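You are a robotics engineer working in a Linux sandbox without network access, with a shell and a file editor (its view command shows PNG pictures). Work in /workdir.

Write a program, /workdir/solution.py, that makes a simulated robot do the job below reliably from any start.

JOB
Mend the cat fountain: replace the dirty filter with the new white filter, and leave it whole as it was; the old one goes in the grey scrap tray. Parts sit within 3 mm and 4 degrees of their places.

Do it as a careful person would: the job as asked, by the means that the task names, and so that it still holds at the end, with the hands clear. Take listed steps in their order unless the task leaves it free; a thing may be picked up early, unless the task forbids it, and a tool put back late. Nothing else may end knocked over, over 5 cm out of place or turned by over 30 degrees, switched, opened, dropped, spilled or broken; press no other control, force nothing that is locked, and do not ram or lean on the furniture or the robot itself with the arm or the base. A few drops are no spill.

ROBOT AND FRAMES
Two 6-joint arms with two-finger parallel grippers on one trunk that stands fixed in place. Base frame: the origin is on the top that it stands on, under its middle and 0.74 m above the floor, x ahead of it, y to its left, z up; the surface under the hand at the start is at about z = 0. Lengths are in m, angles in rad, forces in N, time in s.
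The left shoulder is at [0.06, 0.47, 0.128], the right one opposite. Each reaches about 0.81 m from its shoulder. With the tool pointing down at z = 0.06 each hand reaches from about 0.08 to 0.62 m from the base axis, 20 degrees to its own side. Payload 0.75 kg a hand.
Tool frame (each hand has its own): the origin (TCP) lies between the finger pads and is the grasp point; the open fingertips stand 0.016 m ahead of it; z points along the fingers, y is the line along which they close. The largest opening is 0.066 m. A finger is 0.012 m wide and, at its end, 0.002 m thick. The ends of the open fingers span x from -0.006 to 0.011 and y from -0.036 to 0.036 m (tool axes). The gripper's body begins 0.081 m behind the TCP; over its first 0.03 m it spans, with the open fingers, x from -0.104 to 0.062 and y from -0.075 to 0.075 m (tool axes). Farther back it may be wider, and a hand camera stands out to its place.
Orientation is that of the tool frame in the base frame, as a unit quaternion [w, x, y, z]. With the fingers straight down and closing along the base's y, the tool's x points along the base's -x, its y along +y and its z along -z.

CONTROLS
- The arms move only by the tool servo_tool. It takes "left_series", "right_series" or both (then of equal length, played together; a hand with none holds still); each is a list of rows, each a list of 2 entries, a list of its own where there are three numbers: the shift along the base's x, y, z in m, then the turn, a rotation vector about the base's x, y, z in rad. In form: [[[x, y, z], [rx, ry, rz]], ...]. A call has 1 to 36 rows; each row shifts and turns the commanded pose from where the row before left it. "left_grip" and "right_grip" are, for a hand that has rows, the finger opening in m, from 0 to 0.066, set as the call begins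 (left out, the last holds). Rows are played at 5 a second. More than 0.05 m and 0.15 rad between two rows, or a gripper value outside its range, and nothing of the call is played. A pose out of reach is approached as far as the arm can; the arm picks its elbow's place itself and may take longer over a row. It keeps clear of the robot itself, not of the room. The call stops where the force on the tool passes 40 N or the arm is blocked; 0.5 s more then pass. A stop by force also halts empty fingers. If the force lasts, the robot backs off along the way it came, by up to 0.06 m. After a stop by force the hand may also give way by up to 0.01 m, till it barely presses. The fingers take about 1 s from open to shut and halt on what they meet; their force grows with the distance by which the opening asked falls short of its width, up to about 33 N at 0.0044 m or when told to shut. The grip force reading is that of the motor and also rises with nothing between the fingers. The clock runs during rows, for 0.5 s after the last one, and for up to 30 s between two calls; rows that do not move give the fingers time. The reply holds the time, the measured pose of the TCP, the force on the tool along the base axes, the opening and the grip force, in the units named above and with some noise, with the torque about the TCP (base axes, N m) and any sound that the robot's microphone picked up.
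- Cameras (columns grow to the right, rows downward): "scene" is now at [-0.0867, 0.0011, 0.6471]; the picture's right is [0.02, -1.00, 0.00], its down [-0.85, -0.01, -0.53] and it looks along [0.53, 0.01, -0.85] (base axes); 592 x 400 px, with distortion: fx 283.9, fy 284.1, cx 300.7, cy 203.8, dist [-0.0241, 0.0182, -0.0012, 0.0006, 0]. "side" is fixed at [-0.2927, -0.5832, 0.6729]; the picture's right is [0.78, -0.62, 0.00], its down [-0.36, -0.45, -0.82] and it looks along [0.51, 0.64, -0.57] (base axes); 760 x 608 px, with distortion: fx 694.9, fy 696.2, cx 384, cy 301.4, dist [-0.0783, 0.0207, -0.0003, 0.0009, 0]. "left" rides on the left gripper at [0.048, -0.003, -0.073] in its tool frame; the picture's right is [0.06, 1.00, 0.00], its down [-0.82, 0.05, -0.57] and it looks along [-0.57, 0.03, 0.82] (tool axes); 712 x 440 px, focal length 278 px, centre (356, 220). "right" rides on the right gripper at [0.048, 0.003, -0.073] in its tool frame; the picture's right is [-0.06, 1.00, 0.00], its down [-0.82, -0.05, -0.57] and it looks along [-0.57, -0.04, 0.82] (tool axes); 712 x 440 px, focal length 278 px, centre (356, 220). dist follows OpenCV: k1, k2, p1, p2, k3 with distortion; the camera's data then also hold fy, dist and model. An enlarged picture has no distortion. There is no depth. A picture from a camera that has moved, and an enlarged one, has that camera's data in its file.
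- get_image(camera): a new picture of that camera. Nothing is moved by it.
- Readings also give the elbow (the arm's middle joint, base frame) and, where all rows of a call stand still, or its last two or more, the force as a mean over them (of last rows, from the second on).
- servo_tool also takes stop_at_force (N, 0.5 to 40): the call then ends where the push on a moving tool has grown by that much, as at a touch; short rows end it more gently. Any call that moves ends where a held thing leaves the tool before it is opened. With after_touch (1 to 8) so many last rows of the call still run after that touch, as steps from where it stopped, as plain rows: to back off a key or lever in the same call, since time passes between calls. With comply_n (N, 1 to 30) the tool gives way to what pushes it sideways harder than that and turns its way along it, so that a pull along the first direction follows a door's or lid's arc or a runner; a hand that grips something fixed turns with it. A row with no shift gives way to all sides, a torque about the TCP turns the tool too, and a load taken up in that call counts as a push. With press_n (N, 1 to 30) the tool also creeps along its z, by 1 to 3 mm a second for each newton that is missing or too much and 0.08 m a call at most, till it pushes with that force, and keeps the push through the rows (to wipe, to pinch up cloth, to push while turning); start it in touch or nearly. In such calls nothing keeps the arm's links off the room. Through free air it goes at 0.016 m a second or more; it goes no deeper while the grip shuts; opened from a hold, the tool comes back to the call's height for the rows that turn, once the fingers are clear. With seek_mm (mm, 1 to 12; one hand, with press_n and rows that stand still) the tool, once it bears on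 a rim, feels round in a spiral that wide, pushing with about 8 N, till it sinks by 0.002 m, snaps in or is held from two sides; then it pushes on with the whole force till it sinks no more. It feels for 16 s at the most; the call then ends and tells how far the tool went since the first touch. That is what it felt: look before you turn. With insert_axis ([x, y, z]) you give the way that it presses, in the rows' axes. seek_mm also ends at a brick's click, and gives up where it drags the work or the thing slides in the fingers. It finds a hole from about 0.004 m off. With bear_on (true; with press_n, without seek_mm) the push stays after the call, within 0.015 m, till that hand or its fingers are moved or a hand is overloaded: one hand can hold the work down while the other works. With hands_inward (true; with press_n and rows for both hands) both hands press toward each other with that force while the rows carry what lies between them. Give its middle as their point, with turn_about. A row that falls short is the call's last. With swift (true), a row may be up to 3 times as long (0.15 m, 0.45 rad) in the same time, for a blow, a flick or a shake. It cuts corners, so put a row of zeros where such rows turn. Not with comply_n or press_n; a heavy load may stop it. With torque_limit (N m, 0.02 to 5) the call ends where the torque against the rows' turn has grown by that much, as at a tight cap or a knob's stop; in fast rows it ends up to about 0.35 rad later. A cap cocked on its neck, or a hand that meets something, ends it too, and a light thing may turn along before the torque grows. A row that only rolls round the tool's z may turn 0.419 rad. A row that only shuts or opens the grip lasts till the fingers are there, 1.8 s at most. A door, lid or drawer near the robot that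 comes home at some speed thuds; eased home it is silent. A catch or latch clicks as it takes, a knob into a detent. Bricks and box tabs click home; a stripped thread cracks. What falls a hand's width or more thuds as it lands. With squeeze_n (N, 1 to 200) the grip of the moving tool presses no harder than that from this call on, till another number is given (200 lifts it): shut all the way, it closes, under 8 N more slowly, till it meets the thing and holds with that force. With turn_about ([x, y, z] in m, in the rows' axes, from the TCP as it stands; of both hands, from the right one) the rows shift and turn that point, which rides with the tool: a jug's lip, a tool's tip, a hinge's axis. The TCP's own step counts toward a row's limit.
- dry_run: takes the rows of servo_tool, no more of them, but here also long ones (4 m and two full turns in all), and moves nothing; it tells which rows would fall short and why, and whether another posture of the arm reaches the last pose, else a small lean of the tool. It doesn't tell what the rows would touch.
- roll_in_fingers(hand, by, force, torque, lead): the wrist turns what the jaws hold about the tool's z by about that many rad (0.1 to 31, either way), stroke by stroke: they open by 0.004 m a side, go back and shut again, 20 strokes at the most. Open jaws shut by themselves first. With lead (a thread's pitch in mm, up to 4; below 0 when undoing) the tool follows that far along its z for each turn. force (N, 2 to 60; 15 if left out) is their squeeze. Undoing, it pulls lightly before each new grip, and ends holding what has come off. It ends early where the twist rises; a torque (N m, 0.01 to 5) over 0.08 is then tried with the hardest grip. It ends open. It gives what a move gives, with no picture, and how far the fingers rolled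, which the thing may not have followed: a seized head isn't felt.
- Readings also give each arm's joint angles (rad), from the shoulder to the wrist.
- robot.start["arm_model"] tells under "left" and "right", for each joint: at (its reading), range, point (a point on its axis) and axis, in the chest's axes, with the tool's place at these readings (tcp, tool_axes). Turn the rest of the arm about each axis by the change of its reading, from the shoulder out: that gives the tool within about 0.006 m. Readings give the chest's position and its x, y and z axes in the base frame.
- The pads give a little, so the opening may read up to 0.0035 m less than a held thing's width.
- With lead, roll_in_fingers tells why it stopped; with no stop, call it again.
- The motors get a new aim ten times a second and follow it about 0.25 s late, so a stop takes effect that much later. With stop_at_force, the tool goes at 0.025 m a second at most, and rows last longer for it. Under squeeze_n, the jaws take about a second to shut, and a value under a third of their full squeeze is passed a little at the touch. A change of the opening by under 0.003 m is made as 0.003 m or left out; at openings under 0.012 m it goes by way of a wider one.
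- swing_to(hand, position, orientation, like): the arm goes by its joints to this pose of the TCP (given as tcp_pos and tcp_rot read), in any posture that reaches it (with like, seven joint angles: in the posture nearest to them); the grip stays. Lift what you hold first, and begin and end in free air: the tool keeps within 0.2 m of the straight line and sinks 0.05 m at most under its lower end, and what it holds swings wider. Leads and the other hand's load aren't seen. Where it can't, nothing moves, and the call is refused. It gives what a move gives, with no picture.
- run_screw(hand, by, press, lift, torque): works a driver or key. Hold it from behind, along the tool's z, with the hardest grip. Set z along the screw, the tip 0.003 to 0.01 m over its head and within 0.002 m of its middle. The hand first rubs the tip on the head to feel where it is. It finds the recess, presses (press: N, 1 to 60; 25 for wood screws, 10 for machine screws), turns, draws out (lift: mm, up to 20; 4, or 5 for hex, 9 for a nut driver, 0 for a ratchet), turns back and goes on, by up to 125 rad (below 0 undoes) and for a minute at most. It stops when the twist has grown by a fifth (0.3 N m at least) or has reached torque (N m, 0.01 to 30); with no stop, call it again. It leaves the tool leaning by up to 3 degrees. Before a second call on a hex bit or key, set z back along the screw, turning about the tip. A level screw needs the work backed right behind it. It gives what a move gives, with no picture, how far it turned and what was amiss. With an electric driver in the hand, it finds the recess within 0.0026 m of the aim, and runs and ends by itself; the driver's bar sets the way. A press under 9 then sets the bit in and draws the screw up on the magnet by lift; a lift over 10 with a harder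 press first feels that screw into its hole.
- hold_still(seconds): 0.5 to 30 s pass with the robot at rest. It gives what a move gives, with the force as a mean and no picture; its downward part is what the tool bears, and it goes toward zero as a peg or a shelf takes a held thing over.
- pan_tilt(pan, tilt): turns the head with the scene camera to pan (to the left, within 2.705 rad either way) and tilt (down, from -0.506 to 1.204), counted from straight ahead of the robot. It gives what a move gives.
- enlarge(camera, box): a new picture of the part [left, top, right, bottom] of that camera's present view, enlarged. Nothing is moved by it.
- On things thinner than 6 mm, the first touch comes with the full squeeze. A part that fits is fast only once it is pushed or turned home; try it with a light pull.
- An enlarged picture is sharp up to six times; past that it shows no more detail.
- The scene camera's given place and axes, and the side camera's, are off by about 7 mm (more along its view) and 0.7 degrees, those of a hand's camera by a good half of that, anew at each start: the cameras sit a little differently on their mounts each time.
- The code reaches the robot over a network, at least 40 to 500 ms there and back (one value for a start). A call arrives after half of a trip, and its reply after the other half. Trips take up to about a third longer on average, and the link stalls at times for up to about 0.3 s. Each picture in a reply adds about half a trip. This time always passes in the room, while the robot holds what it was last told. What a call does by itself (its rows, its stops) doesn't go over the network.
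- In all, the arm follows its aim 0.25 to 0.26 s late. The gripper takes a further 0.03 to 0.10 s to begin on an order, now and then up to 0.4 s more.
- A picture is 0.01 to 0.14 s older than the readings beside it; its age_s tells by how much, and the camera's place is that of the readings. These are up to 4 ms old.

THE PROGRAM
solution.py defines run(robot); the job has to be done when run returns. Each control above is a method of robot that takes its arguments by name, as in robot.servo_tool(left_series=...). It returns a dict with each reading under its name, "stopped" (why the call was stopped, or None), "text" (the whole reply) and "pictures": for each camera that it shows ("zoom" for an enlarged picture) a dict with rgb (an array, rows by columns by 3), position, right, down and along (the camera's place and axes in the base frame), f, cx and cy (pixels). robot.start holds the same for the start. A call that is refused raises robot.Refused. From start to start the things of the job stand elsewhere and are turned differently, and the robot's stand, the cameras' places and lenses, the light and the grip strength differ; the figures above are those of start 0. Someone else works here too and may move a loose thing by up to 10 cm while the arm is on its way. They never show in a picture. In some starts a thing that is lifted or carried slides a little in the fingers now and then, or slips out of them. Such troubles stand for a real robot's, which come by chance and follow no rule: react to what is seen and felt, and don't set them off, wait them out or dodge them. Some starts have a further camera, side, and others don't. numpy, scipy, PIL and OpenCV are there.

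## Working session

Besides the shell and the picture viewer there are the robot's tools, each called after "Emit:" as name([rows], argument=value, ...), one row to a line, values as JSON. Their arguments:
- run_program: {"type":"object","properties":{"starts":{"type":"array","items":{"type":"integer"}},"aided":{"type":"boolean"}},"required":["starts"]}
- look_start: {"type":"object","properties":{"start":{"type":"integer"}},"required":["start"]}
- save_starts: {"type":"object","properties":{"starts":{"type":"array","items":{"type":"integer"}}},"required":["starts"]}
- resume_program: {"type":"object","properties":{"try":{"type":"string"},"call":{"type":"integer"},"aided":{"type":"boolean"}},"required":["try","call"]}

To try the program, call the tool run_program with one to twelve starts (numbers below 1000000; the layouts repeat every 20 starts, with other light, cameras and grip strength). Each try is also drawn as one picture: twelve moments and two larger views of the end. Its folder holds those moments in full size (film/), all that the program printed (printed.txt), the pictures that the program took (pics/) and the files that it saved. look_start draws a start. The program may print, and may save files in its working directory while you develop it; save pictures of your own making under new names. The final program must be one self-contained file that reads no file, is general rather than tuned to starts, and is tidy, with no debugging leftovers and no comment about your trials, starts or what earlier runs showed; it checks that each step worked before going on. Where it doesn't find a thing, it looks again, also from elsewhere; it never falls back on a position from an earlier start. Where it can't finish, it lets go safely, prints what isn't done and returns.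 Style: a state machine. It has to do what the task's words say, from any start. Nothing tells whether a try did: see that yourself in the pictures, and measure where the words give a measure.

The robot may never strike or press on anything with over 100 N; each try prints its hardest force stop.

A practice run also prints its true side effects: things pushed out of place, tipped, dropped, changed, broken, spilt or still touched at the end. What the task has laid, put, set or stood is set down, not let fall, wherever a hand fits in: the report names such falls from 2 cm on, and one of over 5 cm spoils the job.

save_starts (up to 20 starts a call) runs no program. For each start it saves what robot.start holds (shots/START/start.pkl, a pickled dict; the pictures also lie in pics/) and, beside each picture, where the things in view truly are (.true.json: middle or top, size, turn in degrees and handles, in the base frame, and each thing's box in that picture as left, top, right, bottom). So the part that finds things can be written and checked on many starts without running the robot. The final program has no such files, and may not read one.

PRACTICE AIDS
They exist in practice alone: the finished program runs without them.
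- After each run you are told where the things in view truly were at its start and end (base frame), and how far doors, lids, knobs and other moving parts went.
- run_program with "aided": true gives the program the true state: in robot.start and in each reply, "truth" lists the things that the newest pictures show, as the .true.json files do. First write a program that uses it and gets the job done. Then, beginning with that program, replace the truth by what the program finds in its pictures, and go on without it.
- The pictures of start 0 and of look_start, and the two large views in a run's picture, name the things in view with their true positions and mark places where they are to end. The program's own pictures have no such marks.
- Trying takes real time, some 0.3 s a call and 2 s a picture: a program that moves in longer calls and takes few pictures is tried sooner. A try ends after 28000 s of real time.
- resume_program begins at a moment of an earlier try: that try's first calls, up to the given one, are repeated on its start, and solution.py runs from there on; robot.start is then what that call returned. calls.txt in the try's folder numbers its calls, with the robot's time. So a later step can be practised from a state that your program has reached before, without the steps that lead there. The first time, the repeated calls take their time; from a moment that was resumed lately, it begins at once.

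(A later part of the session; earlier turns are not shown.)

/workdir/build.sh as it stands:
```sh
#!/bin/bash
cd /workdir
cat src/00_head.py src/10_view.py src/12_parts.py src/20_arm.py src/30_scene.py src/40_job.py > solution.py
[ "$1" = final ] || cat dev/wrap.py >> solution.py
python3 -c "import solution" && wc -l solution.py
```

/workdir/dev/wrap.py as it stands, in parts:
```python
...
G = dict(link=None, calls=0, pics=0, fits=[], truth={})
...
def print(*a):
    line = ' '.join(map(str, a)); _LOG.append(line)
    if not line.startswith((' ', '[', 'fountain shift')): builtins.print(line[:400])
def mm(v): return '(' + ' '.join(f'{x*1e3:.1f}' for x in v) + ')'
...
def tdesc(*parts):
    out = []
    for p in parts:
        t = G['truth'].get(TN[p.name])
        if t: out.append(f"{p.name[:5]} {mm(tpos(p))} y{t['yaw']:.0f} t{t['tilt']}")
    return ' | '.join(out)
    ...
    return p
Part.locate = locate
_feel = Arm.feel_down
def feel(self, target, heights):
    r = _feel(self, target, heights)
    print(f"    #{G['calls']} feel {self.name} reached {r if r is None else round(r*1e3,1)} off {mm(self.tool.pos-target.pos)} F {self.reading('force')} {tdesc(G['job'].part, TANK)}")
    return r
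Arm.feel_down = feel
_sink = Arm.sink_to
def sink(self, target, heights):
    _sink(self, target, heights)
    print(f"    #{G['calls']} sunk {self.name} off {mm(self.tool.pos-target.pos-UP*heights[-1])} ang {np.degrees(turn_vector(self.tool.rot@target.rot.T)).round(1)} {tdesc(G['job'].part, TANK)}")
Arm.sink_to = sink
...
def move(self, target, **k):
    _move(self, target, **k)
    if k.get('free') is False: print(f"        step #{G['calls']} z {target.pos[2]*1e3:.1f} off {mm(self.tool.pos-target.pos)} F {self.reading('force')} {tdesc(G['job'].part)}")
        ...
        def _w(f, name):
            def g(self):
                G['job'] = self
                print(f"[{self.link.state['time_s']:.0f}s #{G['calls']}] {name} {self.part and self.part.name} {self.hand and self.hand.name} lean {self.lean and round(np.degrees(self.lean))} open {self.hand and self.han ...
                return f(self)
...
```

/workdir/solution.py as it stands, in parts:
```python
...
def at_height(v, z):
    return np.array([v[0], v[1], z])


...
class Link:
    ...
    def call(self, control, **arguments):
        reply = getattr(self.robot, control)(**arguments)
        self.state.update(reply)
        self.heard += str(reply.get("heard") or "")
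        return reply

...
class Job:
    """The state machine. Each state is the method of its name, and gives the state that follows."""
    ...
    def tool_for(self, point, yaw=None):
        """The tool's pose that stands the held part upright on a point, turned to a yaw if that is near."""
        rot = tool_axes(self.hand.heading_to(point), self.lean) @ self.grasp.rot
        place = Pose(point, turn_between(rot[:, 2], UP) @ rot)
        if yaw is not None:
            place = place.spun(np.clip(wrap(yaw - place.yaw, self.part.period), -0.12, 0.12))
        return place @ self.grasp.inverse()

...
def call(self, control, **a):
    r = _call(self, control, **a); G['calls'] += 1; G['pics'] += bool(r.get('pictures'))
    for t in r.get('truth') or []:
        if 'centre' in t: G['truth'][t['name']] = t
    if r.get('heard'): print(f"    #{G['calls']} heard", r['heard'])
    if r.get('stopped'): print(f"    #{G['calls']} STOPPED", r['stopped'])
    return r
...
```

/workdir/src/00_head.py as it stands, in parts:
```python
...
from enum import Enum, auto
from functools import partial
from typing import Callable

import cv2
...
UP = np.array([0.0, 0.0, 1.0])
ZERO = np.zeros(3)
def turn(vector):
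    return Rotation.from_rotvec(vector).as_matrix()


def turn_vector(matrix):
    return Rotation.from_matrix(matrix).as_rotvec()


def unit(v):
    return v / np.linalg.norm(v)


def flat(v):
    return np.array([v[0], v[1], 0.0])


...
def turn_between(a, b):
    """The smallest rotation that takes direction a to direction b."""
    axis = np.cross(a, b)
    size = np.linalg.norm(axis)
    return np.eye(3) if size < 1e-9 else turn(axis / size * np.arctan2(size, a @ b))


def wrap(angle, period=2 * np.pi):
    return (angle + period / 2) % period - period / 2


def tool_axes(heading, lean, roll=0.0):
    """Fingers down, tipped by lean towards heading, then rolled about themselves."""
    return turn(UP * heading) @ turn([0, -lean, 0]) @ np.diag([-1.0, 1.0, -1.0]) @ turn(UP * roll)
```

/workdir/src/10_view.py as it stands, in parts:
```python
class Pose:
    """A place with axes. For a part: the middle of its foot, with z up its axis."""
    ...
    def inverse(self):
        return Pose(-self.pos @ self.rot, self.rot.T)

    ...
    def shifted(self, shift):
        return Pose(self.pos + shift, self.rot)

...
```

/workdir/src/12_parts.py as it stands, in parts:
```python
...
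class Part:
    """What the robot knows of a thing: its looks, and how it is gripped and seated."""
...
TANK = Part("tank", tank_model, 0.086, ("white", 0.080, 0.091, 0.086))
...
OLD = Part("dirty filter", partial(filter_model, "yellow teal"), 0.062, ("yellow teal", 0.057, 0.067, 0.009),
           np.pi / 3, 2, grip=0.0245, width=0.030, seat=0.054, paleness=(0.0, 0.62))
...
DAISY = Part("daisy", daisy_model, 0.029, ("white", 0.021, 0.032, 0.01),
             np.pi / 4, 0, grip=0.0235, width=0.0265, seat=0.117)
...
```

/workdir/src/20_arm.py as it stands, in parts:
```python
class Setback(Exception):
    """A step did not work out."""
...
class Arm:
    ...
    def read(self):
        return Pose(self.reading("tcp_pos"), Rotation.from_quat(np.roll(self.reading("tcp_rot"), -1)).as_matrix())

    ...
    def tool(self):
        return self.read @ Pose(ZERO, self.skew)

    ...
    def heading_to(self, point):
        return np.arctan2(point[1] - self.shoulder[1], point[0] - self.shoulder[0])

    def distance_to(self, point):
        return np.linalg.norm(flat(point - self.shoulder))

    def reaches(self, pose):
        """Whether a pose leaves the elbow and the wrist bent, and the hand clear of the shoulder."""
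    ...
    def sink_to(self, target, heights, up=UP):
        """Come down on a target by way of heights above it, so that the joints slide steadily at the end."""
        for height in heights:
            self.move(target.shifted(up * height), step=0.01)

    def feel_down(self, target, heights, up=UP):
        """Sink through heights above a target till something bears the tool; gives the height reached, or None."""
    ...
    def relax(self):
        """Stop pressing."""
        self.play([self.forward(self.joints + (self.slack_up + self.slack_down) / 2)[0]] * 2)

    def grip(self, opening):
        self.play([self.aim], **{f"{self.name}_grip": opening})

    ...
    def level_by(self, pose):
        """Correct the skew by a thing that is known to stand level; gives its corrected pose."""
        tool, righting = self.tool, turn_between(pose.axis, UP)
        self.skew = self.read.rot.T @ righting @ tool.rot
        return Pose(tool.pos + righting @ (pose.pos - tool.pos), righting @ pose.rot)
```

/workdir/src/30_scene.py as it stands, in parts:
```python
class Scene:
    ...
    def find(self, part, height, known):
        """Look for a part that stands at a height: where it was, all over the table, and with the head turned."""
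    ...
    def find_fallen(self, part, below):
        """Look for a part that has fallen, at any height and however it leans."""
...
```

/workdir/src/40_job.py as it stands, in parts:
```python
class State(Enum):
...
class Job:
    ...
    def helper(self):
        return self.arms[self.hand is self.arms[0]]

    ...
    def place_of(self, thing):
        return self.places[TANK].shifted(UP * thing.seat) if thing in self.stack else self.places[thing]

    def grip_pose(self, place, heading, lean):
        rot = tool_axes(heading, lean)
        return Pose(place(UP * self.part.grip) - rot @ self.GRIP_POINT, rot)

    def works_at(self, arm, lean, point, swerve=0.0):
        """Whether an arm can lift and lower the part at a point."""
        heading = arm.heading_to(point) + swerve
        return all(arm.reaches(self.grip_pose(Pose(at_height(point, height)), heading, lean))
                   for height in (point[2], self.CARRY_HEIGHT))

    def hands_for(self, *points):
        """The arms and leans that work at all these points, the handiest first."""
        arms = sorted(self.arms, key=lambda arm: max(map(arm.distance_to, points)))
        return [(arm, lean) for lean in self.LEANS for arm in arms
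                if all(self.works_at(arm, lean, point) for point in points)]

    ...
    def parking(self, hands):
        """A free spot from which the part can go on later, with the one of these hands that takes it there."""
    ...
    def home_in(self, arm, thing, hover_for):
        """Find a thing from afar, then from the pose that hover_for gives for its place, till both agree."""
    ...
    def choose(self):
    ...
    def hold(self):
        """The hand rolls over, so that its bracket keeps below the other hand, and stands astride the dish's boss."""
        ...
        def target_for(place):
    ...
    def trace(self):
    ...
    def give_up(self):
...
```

```bash
cd /workdir; cat src/40_job.py
```

```text
class State(Enum):
    SURVEY = auto()   # arms aside; see where everything is
    CHOOSE = auto()   # settle which part moves next, where to, and by which hand
    HOLD = auto()     # the other hand holds the dish down
    SIGHT = auto()    # see the part's goal from the hand, before the part hides it
    TAKE = auto()     # grip the part
    UNCLIP = auto()   # pull the daisy off the stem
    LIFT = auto()     # raise the part clear
    PARK = auto()     # set it down on a free spot
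    SCRAP = auto()    # set it down in the tray
    FIT = auto()      # lower it over the stem
    PRESS = auto()    # press the daisy till it clicks
    RELEASE = auto()  # let go of the fitted part and see that it sits
    RECOVER = auto()  # get clear after a step that did not work
    TRACE = auto()    # find a part that has left the fingers
    GIVE_UP = auto()  # let go safely and tell what is not done
    END = auto()


class Job:
    """The state machine. Each state is the method of its name, and gives the state that follows."""

    WHOLE = [NEW, DISH, DAISY]
    GRIP_POINT = np.array([0.002, 0.0, 0.008])
    LEANS = np.radians([15, 22, 30, 38, 6, -3])
    OPEN = 0.066
    TRAVEL_HEIGHT, CARRY_HEIGHT, STEM_HEIGHT = 0.22, 0.158, 0.127
    DISH_FLOOR, TRAY_FLOOR = 0.011, 0.004
    MOST_SETBACKS = 8

    def __init__(self, robot):
        self.link = Link(robot)
        self.scene = Scene(self.link)
        self.arms = [Arm(self.link, "left"), Arm(self.link, "right")]
        self.stack, self.clicked = [OLD, DISH, DAISY], False
        self.places = {}               # where the things stand that are not on the stem
        self.yaws = {}                 # how the part on each seat was turned
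        self.part, self.hand, self.lean, self.errand = DAISY, self.arms[0], self.LEANS[0], State.PARK
        self.goal = self.goal_skew = None
        self.grasp = None              # the held part's pose in the tool's axes
        self.astray = False            # whether the part's whereabouts are in doubt
        self.setbacks = 0

    def run(self):
        state = State.SURVEY
        while state is not State.END:
            try:
                state = getattr(self, state.name.lower())()
            except (Setback, self.link.robot.Refused) as setback:
                print(f"{state.name}: {setback}")
                self.setbacks += 1
                state = State.RECOVER if self.setbacks <= self.MOST_SETBACKS else State.GIVE_UP

    # Where things are, and which hand gets there

    @property
    def landmark(self):
        """What shows the fountain's place best."""
        return DISH if DISH in self.stack else TANK

    @property
    def helper(self):
        return self.arms[self.hand is self.arms[0]]

    @property
    def scrapped(self):
        if OLD in self.stack or OLD not in self.places or TRAY not in self.places:
            return False
        return np.abs(self.places[TRAY].local(self.places[OLD].pos)[:2]).max() < 0.035

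    def place_of(self, thing):
        return self.places[TANK].shifted(UP * thing.seat) if thing in self.stack else self.places[thing]

    def grip_pose(self, place, heading, lean):
        rot = tool_axes(heading, lean)
        return Pose(place(UP * self.part.grip) - rot @ self.GRIP_POINT, rot)

    def works_at(self, arm, lean, point, swerve=0.0):
        """Whether an arm can lift and lower the part at a point."""
        heading = arm.heading_to(point) + swerve
        return all(arm.reaches(self.grip_pose(Pose(at_height(point, height)), heading, lean))
                   for height in (point[2], self.CARRY_HEIGHT))

    def hands_for(self, *points):
        """The arms and leans that work at all these points, the handiest first."""
        arms = sorted(self.arms, key=lambda arm: max(map(arm.distance_to, points)))
        return [(arm, lean) for lean in self.LEANS for arm in arms
                if all(self.works_at(arm, lean, point) for point in points)]

    def destination(self):
        if self.part is OLD:
            return self.places[TRAY].pos
        return self.places[TANK].pos + UP * self.part.seat

    def parking(self, hands):
        """A free spot from which the part can go on later, with the one of these hands that takes it there."""
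        taken = [(thing, place) for thing, place in self.places.items() if thing is not self.part]
        for part in [DISH, DAISY] if self.part is DAISY and OLD in self.stack else [self.part]:
            spots, room = self.scene.free_spots(part, taken)
            costs = np.linalg.norm(spots - self.places[TANK].pos, axis=1) + 0.3 * spots[:, 0] - 4 * np.minimum(room, 0.04)
            upright = [(arm, lean) for arm, lean in hands if abs(lean - hands[0][1]) < 0.2]
            options = ((Pose(spot), arm, lean) for group in (upright, hands) for spot in spots[np.argsort(costs)]
                       for arm, lean in group if arm.distance_to(spot) > 0.24 and self.works_at(arm, lean, spot)
                       and self.hands_for(spot, self.destination()))
            best = next(options, None)
            if not best:
                raise Setback(f"there is no free spot for the {part.name}")
            taken.append((part, best[0]))
        return best

    def rest(self, arm):
        while arm.way_back:
            arm.move(arm.way_back.pop(), step=0.02)
        pose = Pose(at_height(arm.shoulder + [0.25, 0, 0], 0.25), tool_axes(0, self.LEANS[0]))
        if arm.tool.rot[:, 1] @ np.cross(UP, arm.tool.pos - arm.shoulder) < 0:
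            arm.forget_slack()
        if np.linalg.norm(arm.tool.pos - pose.pos) > 0.03:
            arm.travel(pose, max(self.TRAVEL_HEIGHT, arm.tool.pos[2]), opening=self.OPEN)

    # Seeing from the hand

    def see(self, arm, thing, guess, distance):
        """A standing thing's pose near a guess. The wide ones also show how the hand really leans."""
        place = thing.locate(arm.look(), guess, distance)
        if place.share < 0.6 or place.support < 30:
            raise Setback(f"the {thing.name} is not where it was")
        return arm.level_by(place) if thing.radius > 0.05 else place

    def home_in(self, arm, thing, hover_for):
        """Find a thing from afar, then from the pose that hover_for gives for its place, till both agree."""
        place = self.place_of(thing)
        hover = hover_for(place)
        back = unit(flat(hover.axis)) * np.clip(arm.distance_to(hover.pos) - 0.22, 0, 0.06)
        arm.travel(hover.shifted(0.045 * UP - back), self.TRAVEL_HEIGHT, opening=self.OPEN)
        place = self.see(arm, thing, place, 0.07)
        for _ in range(4):
            arm.sink_to(hover_for(place), [0.02, 0.01, 0.0])
            place = self.see(arm, thing, place, 0.015)
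            hover = hover_for(place)
            if np.linalg.norm(hover.pos - arm.tool.pos) < 0.008 and hover.axis @ arm.tool.axis > np.cos(0.05):
                return place
        raise Setback(f"the hand does not settle over the {thing.name}")

    # Handling the part

    @property
    def holding(self):
        return self.grasp is not None and abs(self.hand.reading("opening") - self.part.width + 0.002) < 0.005

    def see_grasp(self):
        """See how the part lies in the fingers; gives its pose."""
        if not self.holding:
            raise Setback(f"the {self.part.name} is not in the fingers")
        tool = self.hand.tool
        pose = self.part.locate(self.hand.look(), tool @ self.grasp, 0.012, tilt_spread=0.15, height_spread=0.008)
        if pose.share < 0.35 or pose.support < 25:
            raise Setback(f"the {self.part.name} does not show in the fingers")
        self.grasp = tool.inverse() @ pose
        return pose

    def tool_for(self, point, yaw=None):
        """The tool's pose that stands the held part upright on a point, turned to a yaw if that is near."""
        rot = tool_axes(self.hand.heading_to(point), self.lean) @ self.grasp.rot
        place = Pose(point, turn_between(rot[:, 2], UP) @ rot)
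        if yaw is not None:
            place = place.spun(np.clip(wrap(yaw - place.yaw, self.part.period), -0.12, 0.12))
        return place @ self.grasp.inverse()

    def carry_to_goal(self):
        self.hand.move(self.tool_for(at_height(self.goal.pos, self.CARRY_HEIGHT)), step=0.02)

    def set_down(self):
        """Lower the held part till the surface at its goal bears it, and let go."""
        arm, point = self.hand, self.goal.pos
        arm.move(self.tool_for(point + 0.06 * UP), step=0.02)
        self.see_grasp()
        target = self.tool_for(point)
        arm.sink_to(target, [0.05, 0.042])
        reached = arm.feel_down(target, np.r_[np.arange(0.037, 0.015, -0.005), np.arange(0.013, -0.03, -0.003)])
        if reached is None or reached > 0.018:
            raise Setback(f"the {self.part.name} finds no footing")
        place = arm.tool @ self.grasp
        self.places[self.part] = Pose(flat(place.pos), turn(UP * place.yaw))
        self.let_go()
        self.astray = False

    def let_go(self):
        arm = self.hand
        arm.relax()
        arm.grip(self.part.width + 0.022)
        self.grasp = None
        arm.move(arm.tool.shifted(0.04 * UP), step=0.01)
        arm.grip(self.OPEN)

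    # The states

    def survey(self):
        for arm in (self.hand, self.helper):
            self.rest(arm)
            if not arm.mount and not arm.calibrate():
                raise Setback(f"the {arm.name} camera does not show its fingers")
        self.scene.refresh()
        if self.astray:
            return State.TRACE
        for thing in (TANK, TRAY, OLD, NEW, DISH, DAISY):
            if thing not in self.stack:
                sought = self.landmark if thing is TANK else thing
                place = self.scene.find(sought, sought.seat if sought in self.stack else 0.0, self.places.get(thing))
                if not place:
                    raise Setback(f"the {sought.name} is not to be seen")
                self.places[thing] = Pose(flat(place.pos), place.rot)
        return State.CHOOSE

    def choose(self):
        if self.stack != self.WHOLE[:len(self.stack)] or (self.stack == self.WHOLE and not self.clicked):
            self.part = self.stack[-1]
        elif not self.scrapped:
            self.part = OLD
        elif self.stack != self.WHOLE:
            self.part = self.WHOLE[len(self.stack)]
        else:
            print("The fountain is whole with the white filter in it, and the dirty one is in the scrap tray.")
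            return State.END
        start = self.place_of(self.part).pos
        hands = self.hands_for(start, self.destination())
        if hands and (self.part is OLD or self.part not in self.stack):
            self.errand = State.SCRAP if self.part is OLD else State.FIT
            self.hand, self.lean = hands[0]
            return State.SIGHT
        hands = self.hands_for(start)
        if not hands:
            raise Setback(f"the {self.part.name} is out of reach")
        self.errand = State.PARK
        self.goal, self.hand, self.lean = self.parking(hands)
        return State.HOLD if self.part is DAISY and DAISY in self.stack else State.TAKE

    def hold(self):
        """The hand rolls over, so that its bracket keeps below the other hand, and stands astride the dish's boss."""
        arm = self.helper
        heading = arm.heading_to(self.places[TANK].pos) - 0.38 * arm.side
        rot, ahead = tool_axes(heading, np.radians(50), np.pi), turn(UP * heading)[:, 0]

        def astride(dish):
            return Pose(dish.pos + self.DISH_FLOOR * UP - 0.018 * ahead - 0.016 * rot[:, 2], rot)

        target = astride(self.home_in(arm, DISH, lambda dish: astride(dish).shifted(0.055 * UP)))
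        arm.way_back = [target.shifted(0.035 * UP - 0.09 * ahead), target.shifted(0.02 * UP)]
        arm.sink_to(target, [0.045])
        reached = arm.feel_down(target, np.r_[0.037, 0.029, 0.021, 0.014, np.arange(0.009, -0.015, -0.003)])
        if reached is None or reached > 0.008:
            raise Setback("the other hand does not come down on the dish")
        for _ in range(4):
            if arm.reading("force")[2] < 14:
                arm.push(-3 * UP)
        return State.TAKE

    def sight(self):
        arm = self.hand
        thing = TRAY if self.errand is State.SCRAP else self.landmark

        def hover_for(place):
            foot = place.pos + UP * (0.1 if thing is TRAY else self.STEM_HEIGHT + 0.005 - thing.seat)
            return self.grip_pose(Pose(foot), arm.heading_to(foot), self.lean)

        place = self.home_in(arm, thing, hover_for)
        self.goal = place.shifted(UP * (self.TRAY_FLOOR if thing is TRAY else self.part.seat - thing.seat))
        self.goal_skew = arm.skew
        return State.TAKE

    def take(self):
        arm, part = self.hand, self.part
        thing = self.landmark if part in self.stack else part
        above = UP * (part.seat - thing.seat)

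        def target_for(place):
            swerve = 0.0
            if self.errand is State.FIT:
                turned = arm.heading_to(self.goal.pos) - arm.heading_to(place.pos)
                swerve = wrap(place.yaw + turned - self.yaws[part.seat], part.period)
            if not self.works_at(arm, self.lean, place.pos, swerve):
                swerve = 0.0
            return self.grip_pose(place.shifted(above), arm.heading_to(place.pos) + swerve, self.lean)

        rise = 0.065 if thing is TANK else 0.035
        place = self.home_in(arm, thing, lambda place: target_for(place).shifted(UP * rise))
        target = target_for(place)
        arm.grip(part.width + 0.022)
        arm.sink_to(target, np.arange(rise - 0.01, 0.018, -0.01))
        if arm.feel_down(target, [0.016, 0.009, 0.004, 0.0]) is not None:
            raise Setback(f"something is in the way over the {part.name}")
        self.grasp, self.astray = target.inverse() @ place.shifted(above), True
        arm.grip(0.0)
        pose = self.see_grasp()
        if part in self.stack:
            self.yaws.setdefault(part.seat, pose.yaw)
        return State.UNCLIP if part is DAISY and part in self.stack else State.LIFT

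    def unclip(self):
        arm, start = self.hand, self.hand.tool
        self.link.heard = ""
        for _ in range(18):
            arm.push(3 * UP, upright=0.5)
            if "pop" in self.link.heard or (arm.tool.pos[2] > start.pos[2] + 0.005 and arm.reading("force")[2] > -6):
                break
        else:
            raise Setback("the daisy does not come off")
        arm.move(start.shifted(0.035 * UP), step=0.008, free=False)
        self.see_grasp()
        self.stack.remove(DAISY)
        self.helper.relax()
        self.rest(self.helper)
        return State.LIFT

    def lift(self):
        arm = self.hand
        foot = (arm.tool @ self.grasp).pos
        arm.move(arm.tool.shifted(UP * max(self.CARRY_HEIGHT - foot[2], 0.005)), step=0.012)
        self.see_grasp()
        if self.part in self.stack:
            self.stack.remove(self.part)
        self.places.pop(self.part, None)
        return self.errand

    def park(self):
        self.carry_to_goal()
        self.set_down()
        return State.SURVEY

    def scrap(self):
        self.hand.skew = self.goal_skew
        self.carry_to_goal()
        if self.scene.has_moved(TRAY, self.places[TRAY]):
            raise Setback("the tray has moved")
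        self.set_down()
        return State.SURVEY

    def fit(self):
        """Where the part catches on the stem, the hand tries a little to each side."""
        arm, part = self.hand, self.part
        arm.skew = self.goal_skew
        self.carry_to_goal()
        if self.scene.has_moved(self.landmark, self.place_of(self.landmark)):
            raise Setback("the fountain has moved")
        self.link.heard = ""
        top = self.STEM_HEIGHT - part.seat + 0.005
        arm.sink_to(self.tool_for(self.goal.pos, self.yaws[part.seat]), [top + 0.016])
        for offset in np.r_[[ZERO], 0.002 * spokes_of(6)[[0, 3, 1, 4, 2, 5]]]:
            self.see_grasp()
            target = self.tool_for(self.goal.pos + offset, self.yaws[part.seat])
            arm.sink_to(target, top + np.array([0.009, 0.004, 0.0]))
            heights = np.arange(top - 0.003, -0.015, -0.003)
            past_shoulder = (heights < 0.108 - part.seat) & (heights > 0.008)
            reached = arm.feel_down(target, heights[~past_shoulder | (np.arange(len(heights)) % 2 == 0)])
            if reached is None:
                break
            if reached < 0.005 or "snap" in self.link.heard:
                self.stack.append(part)
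                return State.PRESS if part is DAISY else State.RELEASE
            top = reached + 0.002
            arm.move(target.shifted(UP * (top + 0.009)), step=0.006, free=False)
        raise Setback(f"the {part.name} does not go down to its seat")

    def press(self):
        for _ in range(16):
            if "snap" in self.link.heard:
                self.clicked = True
                return State.RELEASE
            self.hand.push(-2.5 * UP)
        raise Setback("the daisy does not click")

    def release(self):
        place = self.hand.tool @ self.grasp
        self.let_go()
        place = self.part.locate(self.hand.look(), place, 0.01)
        if place.share < 0.55 or np.linalg.norm(place.pos - self.goal.pos) > 0.005 or place.tilt > 0.06:
            raise Setback(f"the {self.part.name} does not sit right")
        self.astray = False
        return State.SURVEY

    def recover(self):
        """A part that is still in the fingers is parked. Then all is looked over anew."""
        if self.holding and self.part not in self.stack:
            self.hand.relax()
            self.rest(self.helper)
            self.errand, self.goal = State.PARK, self.parking([(self.hand, self.lean)])[0]
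            return State.LIFT
        if self.grasp:
            self.let_go()
        return State.SURVEY

    def trace(self):
        part = self.part
        if part in self.stack:
            self.stack.remove(part)
        place = self.scene.find(part, 0.0, self.places.pop(part, None))
        if place and np.linalg.norm(place.pos - self.places[TANK].pos) > 0.1:
            self.places[part] = place
        else:
            self.stack.append(part)
        self.astray = False
        return State.SURVEY

    def give_up(self):
        troubles = (Setback, self.link.robot.Refused)
        if self.holding:
            with suppress(*troubles):
                self.hand.relax()
                self.hand.feel_down(self.hand.tool, -np.arange(0.0, self.hand.tool.pos[2], 0.004))
        with suppress(*troubles):
            if self.grasp:
                self.let_go()
        for arm in (self.hand, self.helper):
            with suppress(*troubles):
                self.rest(arm)
        left = [f"fit the {part.name}" for i, part in enumerate(self.WHOLE) if self.stack[:i + 1] != self.WHOLE[:i + 1]]
        left += ["press the daisy home"] * (not self.clicked)
        print("Not done: " + ", ".join(["scrap the dirty filter"] * (not self.scrapped) + left or ["the last check"]))
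        return State.END


def run(robot):
    Job(robot).run()
```

```bash
cd /workdir; cp -r src dev/src_022; python3 - <<'EOF'
import re
p='src/00_head.py'; s=open(p).read()
s=s.replace("from functools import partial\n","from functools import partial\nfrom itertools import product\n")
open(p,'w').write(s)

p='src/10_view.py'; s=open(p).read()
s=s.replace('''    @property
    def yaw(self):''','''    @property
    def upright(self):
        return self.tilt < 0.1

    @property
    def yaw(self):''')
open(p,'w').write(s)

p='src/40_job.py'; s=open(p).read()
s=s.replace('''    LEANS = np.radians([15, 22, 30, 38, 6, -3])
''','''    LEANS = np.radians([15, 22, 30, 38, 6, -3])
    BACK_LEANS = np.radians([-14, -25])
    SWERVES = np.radians(np.arange(-120, 121, 15))
    HAND_CORNERS = np.array([*product([-0.006, 0.011], [-0.03, 0.03], [0.016]),
                             *product([-0.015, 0.027], [-0.045, 0.045], [-0.04]),
                             *product(np.linspace(-0.104, 0.062, 5), np.linspace(-0.075, 0.075, 4), [-0.081])])
''')
s=s.replace('''        self.part, self.hand, self.lean, self.errand = DAISY, self.arms[0], self.LEANS[0], State.PARK
        self.goal = self.goal_skew = None
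        self.grasp = None              # the held part's pose in the tool's axes
        self.astray = False            # whether the part's whereabouts are in doubt
''','''        self.part, self.errand = DAISY, State.PARK
        self.hand, self.lean, self.swerve = self.arms[0], self.LEANS[0], 0.0
        self.goal = self.goal_skew = None
        self.grasp = None              # the held part's pose in the tool's axes
        self.astray = False            # whether the part was taken and has not been set down since
        self.left_at = None            # where it last left the fingers
''')
s=s.replace('''    def grip_pose(self, place, heading, lean):
        rot = tool_axes(heading, lean)
        return Pose(place(UP * self.part.grip) - rot @ self.GRIP_POINT, rot)
''','''    def grip_pose(self, place, heading, lean):
        rot = tool_axes(heading, lean)
        if not place.upright:
            rot = turn_between(UP, place.axis) @ rot
        return Pose(place(UP * self.part.grip) - rot @ self.GRIP_POINT, rot)

    def lift_from(self, place):
        """The shift that takes the part from a place to where all of it passes over the stem."""
        return UP * max(self.CARRY_HEIGHT + self.part.radius * np.sin(place.tilt) - place.pos[2], 0.005)

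    def crowding(self, pose):
        """How deep the hand at a pose would reach into the table and the fountain, summed over its corners."""
        corners = pose(self.HAND_CORNERS)
        out = np.linalg.norm(corners[:, :2] - self.places[TANK].pos[:2], axis=1)
        ground = np.select([out < 0.03, out < 0.1], [0.13, 0.1], 0.003)
        return np.maximum(ground - corners[:, 2], 0).sum()

    def has_room(self, arm, lean, point):
        return not self.crowding(self.grip_pose(Pose(point), arm.heading_to(point), lean))
''')
s=s.replace('''    def destination(self):''','''    def awkward_grip(self, place):
        """The arm, lean and swerve that take the part from any place with most room and least twisting."""
        costs = {}
        for arm, lean, swerve in product(self.arms, np.r_[self.LEANS, self.BACK_LEANS], self.SWERVES):
            heading = arm.heading_to(place.pos)
            pose = self.grip_pose(place, heading + swerve, lean)
            if all(arm.reaches(pose.shifted(shift)) for shift in (ZERO, 0.035 * place.axis, self.lift_from(place))):
                twist = np.linalg.norm(turn_vector(pose.rot @ tool_axes(heading, self.LEANS[0]).T))
                strain = twist + abs(lean - self.LEANS[0]) + 2 * arm.distance_to(place.pos)
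                costs[arm, lean, swerve] = strain + 40 * self.crowding(pose)
        if not costs:
            raise Setback(f"the {self.part.name} is out of reach")
        return min(costs, key=costs.get)

    def destination(self):''')
s=s.replace('''                       for arm, lean in group if arm.distance_to(spot) > 0.24 and self.works_at(arm, lean, spot)
                       and self.hands_for(spot, self.destination()))''','''                       for arm, lean in group if arm.distance_to(spot) > 0.24 and self.works_at(arm, lean, spot)
                       and self.has_room(arm, lean, spot) and self.hands_for(spot, self.destination()))''')
s=s.replace('''        """A standing thing's pose near a guess. The wide ones also show how the hand really leans."""''','''        """A thing's pose near a guess. A wide one that stands level also shows how the hand really leans."""''')
s=s.replace('''        return arm.level_by(place) if thing.radius > 0.05 else place''','''        return arm.level_by(place) if thing.radius > 0.05 and guess.upright else place''')
s=s.replace('''        back = unit(flat(hover.axis)) * np.clip(arm.distance_to(hover.pos) - 0.22, 0, 0.06)''','''        back = flat(hover.rot @ arm.mount.axis) * np.clip(arm.distance_to(hover.pos) - 0.22, 0, 0.075)''')
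s=s.replace('''        arm = self.hand
        arm.relax()
        arm.grip(self.part.width + 0.022)
        self.grasp = None
''','''        arm = self.hand
        self.left_at = (arm.tool @ self.grasp).pos
        arm.relax()
        arm.grip(self.part.width + 0.022)
        self.grasp = None
''')
s=s.replace('''                self.places[thing] = Pose(flat(place.pos), place.rot)
        return State.CHOOSE
''','''                self.places[thing] = Pose(flat(place.pos), place.rot)
        self.scene.orderly = self.scene.view
        return State.CHOOSE
''')
a=s.index("    def choose(self):"); b=s.index("    def hold(self):")
s=s[:a]+'''    def choose(self):
        """Take apart what is wrong, scrap the dirty filter, build up. A part that has slipped goes first."""
        sound = self.stack == self.WHOLE[:len(self.stack)]
        if self.astray:
            return State.PLAN
        if not sound or (self.stack == self.WHOLE and not self.clicked):
            self.part = self.stack[-1]
        elif not self.scrapped:
            self.part = OLD
        elif self.stack != self.WHOLE:
            self.part = self.WHOLE[len(self.stack)]
        else:
            print("The fountain is whole with the white filter in it, and the dirty one is in the scrap tray.")
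            return State.END
        return State.PLAN

    def plan(self):
        """The part goes straight to its end if it is due there and one plain grip serves both ends; else it is parked."""
        part, place = self.part, self.place_of(self.part)

        def plain(hands):
            on_table = place.upright and place.pos[2] == 0
            return [hand for hand in hands if part in self.stack or (on_table and self.has_room(*hand, place.pos))]

        due = part is OLD or (self.scrapped and self.stack + [part] == self.WHOLE[:len(self.stack) + 1])
        hands, self.swerve = plain(self.hands_for(place.pos, self.destination())), 0.0
        if due and hands:
            self.errand = State.SCRAP if part is OLD else State.FIT
            self.hand, self.lean = hands[0]
            return State.SIGHT
        hands = plain(self.hands_for(place.pos))
        if not hands:
            arm, lean, self.swerve = self.awkward_grip(place)
            hands = [(arm, lean)]
        self.errand = State.PARK
        self.goal, self.hand, self.lean = self.parking(hands)
        return State.HOLD if part is DAISY and part in self.stack else State.TAKE

'''+s[b:]
s=s.replace('''    CHOOSE = auto()   # settle which part moves next, where to, and by which hand
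''','''    CHOOSE = auto()   # settle which part moves next
    PLAN = auto()     # settle where it goes, by which hand, and with which grip
''')
s=s.replace('''        sound = self.stack == self.WHOLE[:len(self.stack)]
        if self.astray:
            return State.PLAN
        if not sound or (self.stack == self.WHOLE and not self.clicked):''','''        if self.stack != self.WHOLE[:len(self.stack)] or (self.stack == self.WHOLE and not self.clicked):''')
s=s.replace('''"""Take apart what is wrong, scrap the dirty filter, build up. A part that has slipped goes first."""''','''"""Take apart what is wrong, scrap the dirty filter, build up."""''')
a=s.index("        def target_for(place):"); b=s.index("        self.grasp, self.astray = target.inverse()")
s=s[:a]+'''        def target_for(place):
            swerve = self.swerve
            if self.errand is State.FIT:
                turned = arm.heading_to(self.goal.pos) - arm.heading_to(place.pos)
                matching = wrap(place.yaw + turned - self.yaws[part.seat], part.period)
                swerve = matching if self.works_at(arm, self.lean, place.pos, matching) else swerve
            return self.grip_pose(place.shifted(above), arm.heading_to(place.pos) + swerve, self.lean)

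        rise, up = 0.065 if thing is TANK else 0.035, self.place_of(part).axis
        place = self.home_in(arm, thing, lambda place: target_for(place).shifted(up * rise))
        target = target_for(place)
        arm.grip(part.width + 0.022)
        arm.sink_to(target, np.arange(rise - 0.01, 0.018, -0.01), up)
        if arm.feel_down(target, [0.016, 0.009, 0.004, 0.0], up) is not None:
            raise Setback(f"something is in the way over the {part.name}")
'''+s[b:]
s=s.replace('''        self.stack.remove(DAISY)
        self.helper.relax()''','''        self.stack.remove(DAISY)
        self.clicked = False
        self.helper.relax()''')
s=s.replace('''        foot = (arm.tool @ self.grasp).pos
        arm.move(arm.tool.shifted(UP * max(self.CARRY_HEIGHT - foot[2], 0.005)), step=0.012)''','''        arm.move(arm.tool.shifted(self.lift_from(arm.tool @ self.grasp)), step=0.012)''')
a=s.index("    def trace(self):"); b=s.index("    def give_up(self):")
s=s[:a]+'''    def trace(self):
        """Wherever the part has come to rest, it is the next to be taken."""
        part = self.part
        seat = self.places[TANK].pos + UP * part.seat
        if part in self.stack:
            self.stack.remove(part)
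        self.places.pop(part, None)
        below = seat if np.linalg.norm(flat(self.left_at - seat)) < 0.02 else flat(self.left_at)
        place = self.scene.find_fallen(part, below) or self.scene.find(part, 0.0, None)
        if not place:
            raise Setback(f"the {part.name} is not to be seen")
        if place.upright and np.linalg.norm(place.pos - seat) < 0.02:
            self.stack.append(part)
        elif place.upright and place.pos[2] < 0.015:
            self.places[part] = Pose(flat(place.pos), turn(UP * place.yaw))
        else:
            self.places[part] = place
        return State.PLAN

'''+s[b:]
open(p,'w').write(s)

p='dev/wrap.py'; s=open(p).read()
s=s.replace('''def feel(self, target, heights):
    r = _feel(self, target, heights)''','''def feel(self, target, heights, up=UP):
    r = _feel(self, target, heights, up)''')
s=s.replace('''def sink(self, target, heights):
    _sink(self, target, heights)
    print(f"    #{G['calls']} sunk {self.name} off {mm(self.tool.pos-target.pos-UP*heights[-1])}''','''def sink(self, target, heights, up=UP):
    _sink(self, target, heights, up)
    print(f"    #{G['calls']} sunk {self.name} off {mm(self.tool.pos-target.pos-up*heights[-1])}''')
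s=s.replace('''Part.locate = locate
''','''Part.locate = locate
_asl = Part.locate_aslant
def aslant(self, view, middle, distance):
    t0 = time.process_time(); p = _asl(self, view, middle, distance)
    print(f"    #{G['calls']} fit{len(G['fits'])} ASLANT {self.name[:5]} mid {mm(middle)} sh {p.share:.2f} n {p.support} at {mm(p.pos)} axis {p.axis} tilt {np.degrees(p.tilt):.1f} {tdesc(self)} {time.process_time()-t0:.1f}s")
    pic = dict(view.picture); pic['rgb'] = cv2.imencode('.png', pic['rgb'])[1]
    G['fits'].append(dict(part=self.name, pic=pic, cam=(view.camera.pos, view.camera.rot), guess=(middle, np.eye(3)), distance=distance, k={}, pose=(p.pos, p.rot), share=p.share, support=p.support, truth=dict(G['truth']), call=G['calls'], aslant=True))
    return p
Part.locate_aslant = aslant
''')
s=s.replace('''lean {self.lean and round(np.degrees(self.lean))} open''','''lean {round(np.degrees(self.lean))} swerve {round(np.degrees(self.swerve))} open''')
open(p,'w').write(s)
EOF
cat dev/drops.py; cat dev/replay.py; cat dev/trace_test.py; ./build.sh; ls runs
```

```text
import os
def _enc(pic):
    pic = dict(pic); pic['rgb'] = cv2.imencode('.png', pic['rgb'])[1]; return pic
def _run(robot):
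    job = Job(robot); G['job'] = job; rng = np.random.default_rng(int(abs(robot.start['left_tcp_pos'][0]) * 1e6) + 1); drops = []
    job.survey()
    try:
        for part in (DAISY, DISH, OLD, NEW):
            job.scene.refresh(); before = job.scene.view.picture
            if part is NEW: Job.scrapped = True
            state = job.choose()
            assert job.part is part
            if state is State.SIGHT:
                job.goal = Pose(job.destination()); state = State.TAKE; job.goal_skew = job.hand.skew
            while state not in (State.PARK, State.SCRAP, State.FIT): state = getattr(job, state.name.lower())()
            tank = job.places[TANK].pos
            other = (job.hand.tool @ job.grasp).pos if part is NEW else job.goal.pos
            d = rng.uniform(0.005, 0.1 + part.radius)
            job.hand.move(job.tool_for(at_height(tank + d * unit(flat(other - tank)), job.CARRY_HEIGHT)), step=0.02)
            at = job.hand.tool @ job.grasp
            job.hand.grip(0.066); job.grasp = None; job.link.call('hold_still', seconds=2)
            job.rest(job.hand); job.scene.refresh()
            t = G['truth'][TN[part.name]]; c = np.array(t['centre'])
            z = job.scene.close_up(c, part.radius + 0.04)
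            print('DROP', part.name, f'd {d:.3f} -> dist {np.linalg.norm(flat(c - tank)):.3f} z {c[2]:.3f} tilt {t["tilt"]}', job.link.heard[-20:])
            drops.append(dict(part=part.name, before=_enc(before), after=_enc(job.scene.view.picture), zoom=z and _enc(z.picture), truth=dict(G['truth']), at=(at.pos, at.rot), d=d, places={k.name: (v.pos, v.rot) for k, v in job.places.items()}, stack=[p.name for p in job.stack]))
            job.places[part] = Pose(flat(c))
    except Setback as e: print('ended', e)
    finally: pickle.dump(drops, open('drops.pkl', 'wb'))
exec(open('/workdir/dev/vis.py').read())
PARTS={p.name:p for p in (TANK,TRAY,OLD,NEW,DISH,DAISY)}
def fits(run): return pickle.load(open(f'/workdir/runs/{run}/fits.pkl','rb'))
def view_of(f):
    pic=dict(f['pic']); pic['rgb']=cv2.imdecode(pic['rgb'],1)
    return View(pic,Pose(*f['cam']))
def show(items,cols=2,out='pics/a.png',W=712,H=440):
    ims=[]
    for run,i in items:
        f=fits(run)[i]; v=view_of(f); ims.append(draw(v,Pose(*f['pose']),PARTS[f['part']].model))
    grid(ims,cols,W,H,out)
import glob
def dec(pic):
    pic=dict(pic); pic['rgb']=cv2.imdecode(pic['rgb'],1); return View(pic)
def drops():
    out=[]
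    for r in sorted(glob.glob('/workdir/runs/022_*/drops.pkl')):
        for d in pickle.load(open(r,'rb')): d['run']=r.split('/')[-2]; out.append(d)
    return out
exec(open('dev/replay.py').read())
D=sorted(drops(),key=lambda d:(d['part'],d['truth'][TN[d['part']]]['tilt'])); ims=[]
k=int(sys.argv[1])
for d in D:
    if 'filter' not in d['part']: continue
    part=PARTS[d['part']]; t=d['truth'][TN[d['part']]]; c=np.array(t['centre']); v=dec(d['after']); t0=time.time()
    if k: v=v.changes_since(dec(d['before']))
    C=part.slanted_candidates(v,flat(d['at'][0]),0.25,[0.015,0.06,0.105]); t1=time.time()
    px=v.project(c); ds=[int(np.linalg.norm(v.project(p(UP*part.blob[3]))-px)*2.4) for p in C]
    print(k,d['run'][9:],d['part'][:5],'t',t['tilt'],'coarse',ds[:12],f"{t1-t0:.1f}s",flush=True)
1351 solution.py
002_start6
003_start6
004_start6
005_start6
006_start6
007_start5
007_start6
008_start6
008_start8
009_start5
009_start6
009_start8
010_start12
010_start8
011_start6
012_start6
013_start6
014_start6
015_start6
016_start0
017_start1
017_start2
017_start3
017_start4
017_start5
017_start7
017_start8
017_start9
018_start7
019_start1
019_start2
019_start4
019_start7
020_start10
020_start11
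020_start12
020_start13
020_start14
020_start15
020_start16
020_start17
020_start18
020_start19
020_start2
020_start8
021_start12
022_start1
022_start11
022_start12
022_start13
022_start14
022_start15
022_start16
022_start18
022_start19
022_start3
022_start5
022_start6
```

```bash
cd /workdir; cat > dev/inject.py <<'EOF'
_inj = dict(rng=None, done=0)
Job.MOST_SETBACKS = 14
def _drop(job, why):
    job.hand.grip(0.066); job.link.call('hold_still', seconds=1.5)
    print('INJECT', job.part.name, why, 'from', mm((job.hand.tool @ job.grasp).pos))
    _inj['done'] += 1
    raise Setback('injected drop')
_take = Job.take
def take(self):
    if _inj['rng'] is None: _inj['rng'] = np.random.default_rng(int(abs(self.link.robot.start['left_tcp_pos'][0]) * 1e6) + SEED)
    _inj['mode'] = None if self.astray else _inj['rng'].choice(['lift', 'carry', 'none'], p=PROBS)
    return _take(self)
Job.take = take
_lift = Job.lift
def lift(self):
    if _inj.get('mode') == 'lift':
        _inj['mode'] = None
        self.hand.move(self.hand.tool.shifted(self.lift_from(self.hand.tool @ self.grasp) * _inj['rng'].uniform(0.3, 1)), step=0.012)
        _drop(self, 'lift')
    return _lift(self)
Job.lift = lift
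_carry = Job.carry_to_goal
def carry(self):
    if _inj.get('mode') == 'carry':
        _inj['mode'] = None
        a = (self.hand.tool @ self.grasp).pos; u = _inj['rng'].uniform(0.03, 0.97)
        self.hand.move(self.tool_for(at_height(a + u * (self.goal.pos - a), self.CARRY_HEIGHT)), step=0.02)
        _drop(self, f'carry {u:.2f}')
    return _carry(self)
Job.carry_to_goal = carry
EOF
./build.sh; (echo "SEED=1; PROBS=[0.12,0.38,0.5]"; cat dev/inject.py) >> solution.py; python3 -c "import solution"
```

```text
1351 solution.py
```

Emit:
run_program(starts=[12,3,5,6], aided=true)

```text
start 12: the program ran to its end; ended at 827 s after 552 calls; force stops 0; side effects: cf filter old was dropped, not set down; picture: runs/023_start12/film.png
truly, at the start (base frame, m): fountain tank middle [0.22, 0.151, 0.064], turned -93.0 degrees; white filter middle [0.187, 0.347, 0.016], turned -106.0 degrees; teal dish middle [0.22, 0.151, 0.098], turned -93.0 degrees; daisy spout middle [0.22, 0.151, 0.131], turned -93.0 degrees; scrap top [0.286, -0.179, 0.004], turned -90.0 degrees; leaflet middle [0.513, 0.138, 0.133], turned -93.0 degrees; grey scrap tray middle [0.286, -0.179, 0.018], turned -90.0 degrees
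truly, at the end (base frame, m): fountain tank middle [0.22, 0.151, 0.064], turned -93.0 degrees; white filter middle [0.22, 0.151, 0.069], turned -133.0 degrees; teal dish middle [0.219, 0.15, 0.098], turned -93.0 degrees; daisy spout middle [0.22, 0.151, 0.131], turned 88.0 degrees; dirty filter middle [0.287, -0.179, 0.02], turned -120.0 degrees; scrap top [0.286, -0.18, 0.004], turned -90.0 degrees; grey scrap tray middle [0.286, -0.18, 0.018], turned -90.0 degrees; leaflet middle [0.513, 0.138, 0.133], turned -93.0 degrees
INJECT daisy carry 0.91 from (73.3 222.7 162.1)
PARK: injected drop
INJECT dish carry 0.08 from (226.6 174.4 160.5)
PARK: injected drop
INJECT dirty filter carry 0.82 from (295.7 -137.4 162.5)
SCRAP: injected drop
INJECT daisy carry 0.34 from (108.3 201.0 160.1)
FIT: injected drop
The fountain is whole with the white filter in it, and the dirty one is in the scrap tray.

start 3: the program ran to its end; ended at 1424 s after 827 calls; force stops 0; side effects: none; picture: runs/023_start3/film.png
truly, at the start (base frame, m): fountain tank middle [0.187, 0.108, 0.064], turned -99.0 degrees; white filter middle [0.288, 0.334, 0.016], turned -92.0 degrees; teal dish middle [0.187, 0.108, 0.098], turned -99.0 degrees; daisy spout middle [0.187, 0.108, 0.131], turned -99.0 degrees; scrap top [0.25, -0.215, 0.004], turned -90.0 degrees; leaflet middle [0.477, 0.06, 0.133], turned -99.0 degrees; grey scrap tray middle [0.25, -0.215, 0.018], turned -90.0 degrees
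truly, at the end (base frame, m): fountain tank middle [0.188, 0.108, 0.064], turned -99.0 degrees; white filter middle [0.188, 0.108, 0.069], turned -155.0 degrees; teal dish middle [0.188, 0.109, 0.098], turned -85.0 degrees; daisy spout middle [0.189, 0.297, 0.014], turned 157.0 degrees; dirty filter middle [0.249, -0.209, 0.02], turned -121.0 degrees; scrap top [0.251, -0.215, 0.004], turned -90.0 degrees; grey scrap tray middle [0.251, -0.215, 0.018], turned -90.0 degrees
INJECT daisy carry 0.43 from (136.5 155.9 160.5)
PARK: injected drop
INJECT white filter lift from (292.5 333.3 62.3)
LIFT: injected drop
INJECT dish carry 0.77 from (246.4 200.2 158.5)
FIT: injected drop
INJECT daisy lift from (62.6 213.0 98.7)
LIFT: injected drop
TAKE: the daisy is not in the fingers
TAKE: the daisy is not in the fingers
TAKE: the daisy is not in the fingers
TAKE: the daisy is not in the fingers
TAKE: the daisy is not in the fingers
TAKE: the daisy is not in the fingers
TAKE: the daisy is not in the fingers
TAKE: the daisy is not in the fingers
TAKE: the daisy is not in the fingers
TAKE: the daisy is not where it was
TAKE: the daisy is not in the fingers
Not done: fit the daisy, press the daisy home

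start 5: the program ran to its end; ended at 662 s after 380 calls; force stops 0; side effects: none; picture: runs/023_start5/film.png
truly, at the start (base frame, m): fountain tank middle [0.312, -0.001, 0.064], turned -92.0 degrees; white filter middle [0.283, 0.241, 0.016], turned -94.0 degrees; teal dish middle [0.312, -0.001, 0.098], turned -92.0 degrees; daisy spout middle [0.312, -0.001, 0.131], turned -92.0 degrees; scrap top [0.321, -0.286, 0.004], turned -90.0 degrees; grey scrap tray middle [0.321, -0.286, 0.018], turned -90.0 degrees; leaflet middle [0.605, -0.014, 0.133], turned -92.0 degrees
truly, at the end (base frame, m): fountain tank middle [0.312, -0.002, 0.064], turned -93.0 degrees; white filter middle [0.283, 0.241, 0.016], turned -94.0 degrees; teal dish middle [0.312, -0.002, 0.098], turned -93.0 degrees; daisy spout middle [0.017, -0.086, 0.014], turned -63.0 degrees; scrap top [0.321, -0.286, 0.004], turned -90.0 degrees; grey scrap tray middle [0.321, -0.286, 0.018], turned -90.0 degrees
INJECT daisy carry 0.48 from (242.5 -57.8 162.2)
PARK: injected drop
TAKE: the daisy is not in the fingers
TAKE: the daisy is not in the fingers
TAKE: the daisy is not in the fingers
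TAKE: the daisy is not in the fingers
TAKE: the daisy is not in the fingers
TAKE: the daisy is not in the fingers
TAKE: the daisy is not in the fingers
TAKE: the daisy is not in the fingers
TAKE: the daisy is not in the fingers
TAKE: the daisy is not in the fingers
TAKE: the daisy is not in the fingers
TAKE: the daisy is not in the fingers
TAKE: the daisy is not in the fingers
TAKE: the daisy is not in the fingers
Not done: scrap the dirty filter, fit the white filter, fit the dish, fit the daisy, press the daisy home

start 6: the program ran to its end; ended at 907 s after 564 calls; force stops 0; side effects: none; picture: runs/023_start6/film.png
truly, at the start (base frame, m): fountain tank middle [0.257, 0.085, 0.064], turned -89.0 degrees; white filter middle [0.33, 0.322, 0.016], turned -82.0 degrees; teal dish middle [0.257, 0.085, 0.098], turned -89.0 degrees; daisy spout middle [0.257, 0.085, 0.131], turned -89.0 degrees; scrap top [0.321, -0.215, 0.004], turned -90.0 degrees; leaflet middle [0.55, 0.092, 0.133], turned -89.0 degrees; grey scrap tray middle [0.321, -0.215, 0.018], turned -90.0 degrees
truly, at the end (base frame, m): fountain tank middle [0.257, 0.085, 0.064], turned -88.0 degrees; white filter middle [0.257, 0.086, 0.069], turned -90.0 degrees; teal dish middle [0.257, 0.085, 0.098], turned -100.0 degrees; daisy spout middle [0.257, 0.085, 0.131], turned -87.0 degrees; dirty filter middle [0.312, -0.21, 0.02], turned -111.0 degrees; scrap top [0.321, -0.215, 0.004], turned -90.0 degrees; grey scrap tray middle [0.321, -0.215, 0.018], turned -90.0 degrees
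INJECT daisy carry 0.80 from (176.6 -58.5 170.2)
PARK: injected drop
LIFT: the right arm stopped in row 8 (right hand): the held thing left the tool; the commanded pose is now the measured one
INJECT white filter carry 0.89 from (263.9 108.3 154.5)
FIT: injected drop
LIFT: the left arm stopped in row 6 (left hand): the held thing left the tool; the commanded pose is now the measured one
The fountain is whole with the white filter in it, and the dirty one is in the scrap tray.
```

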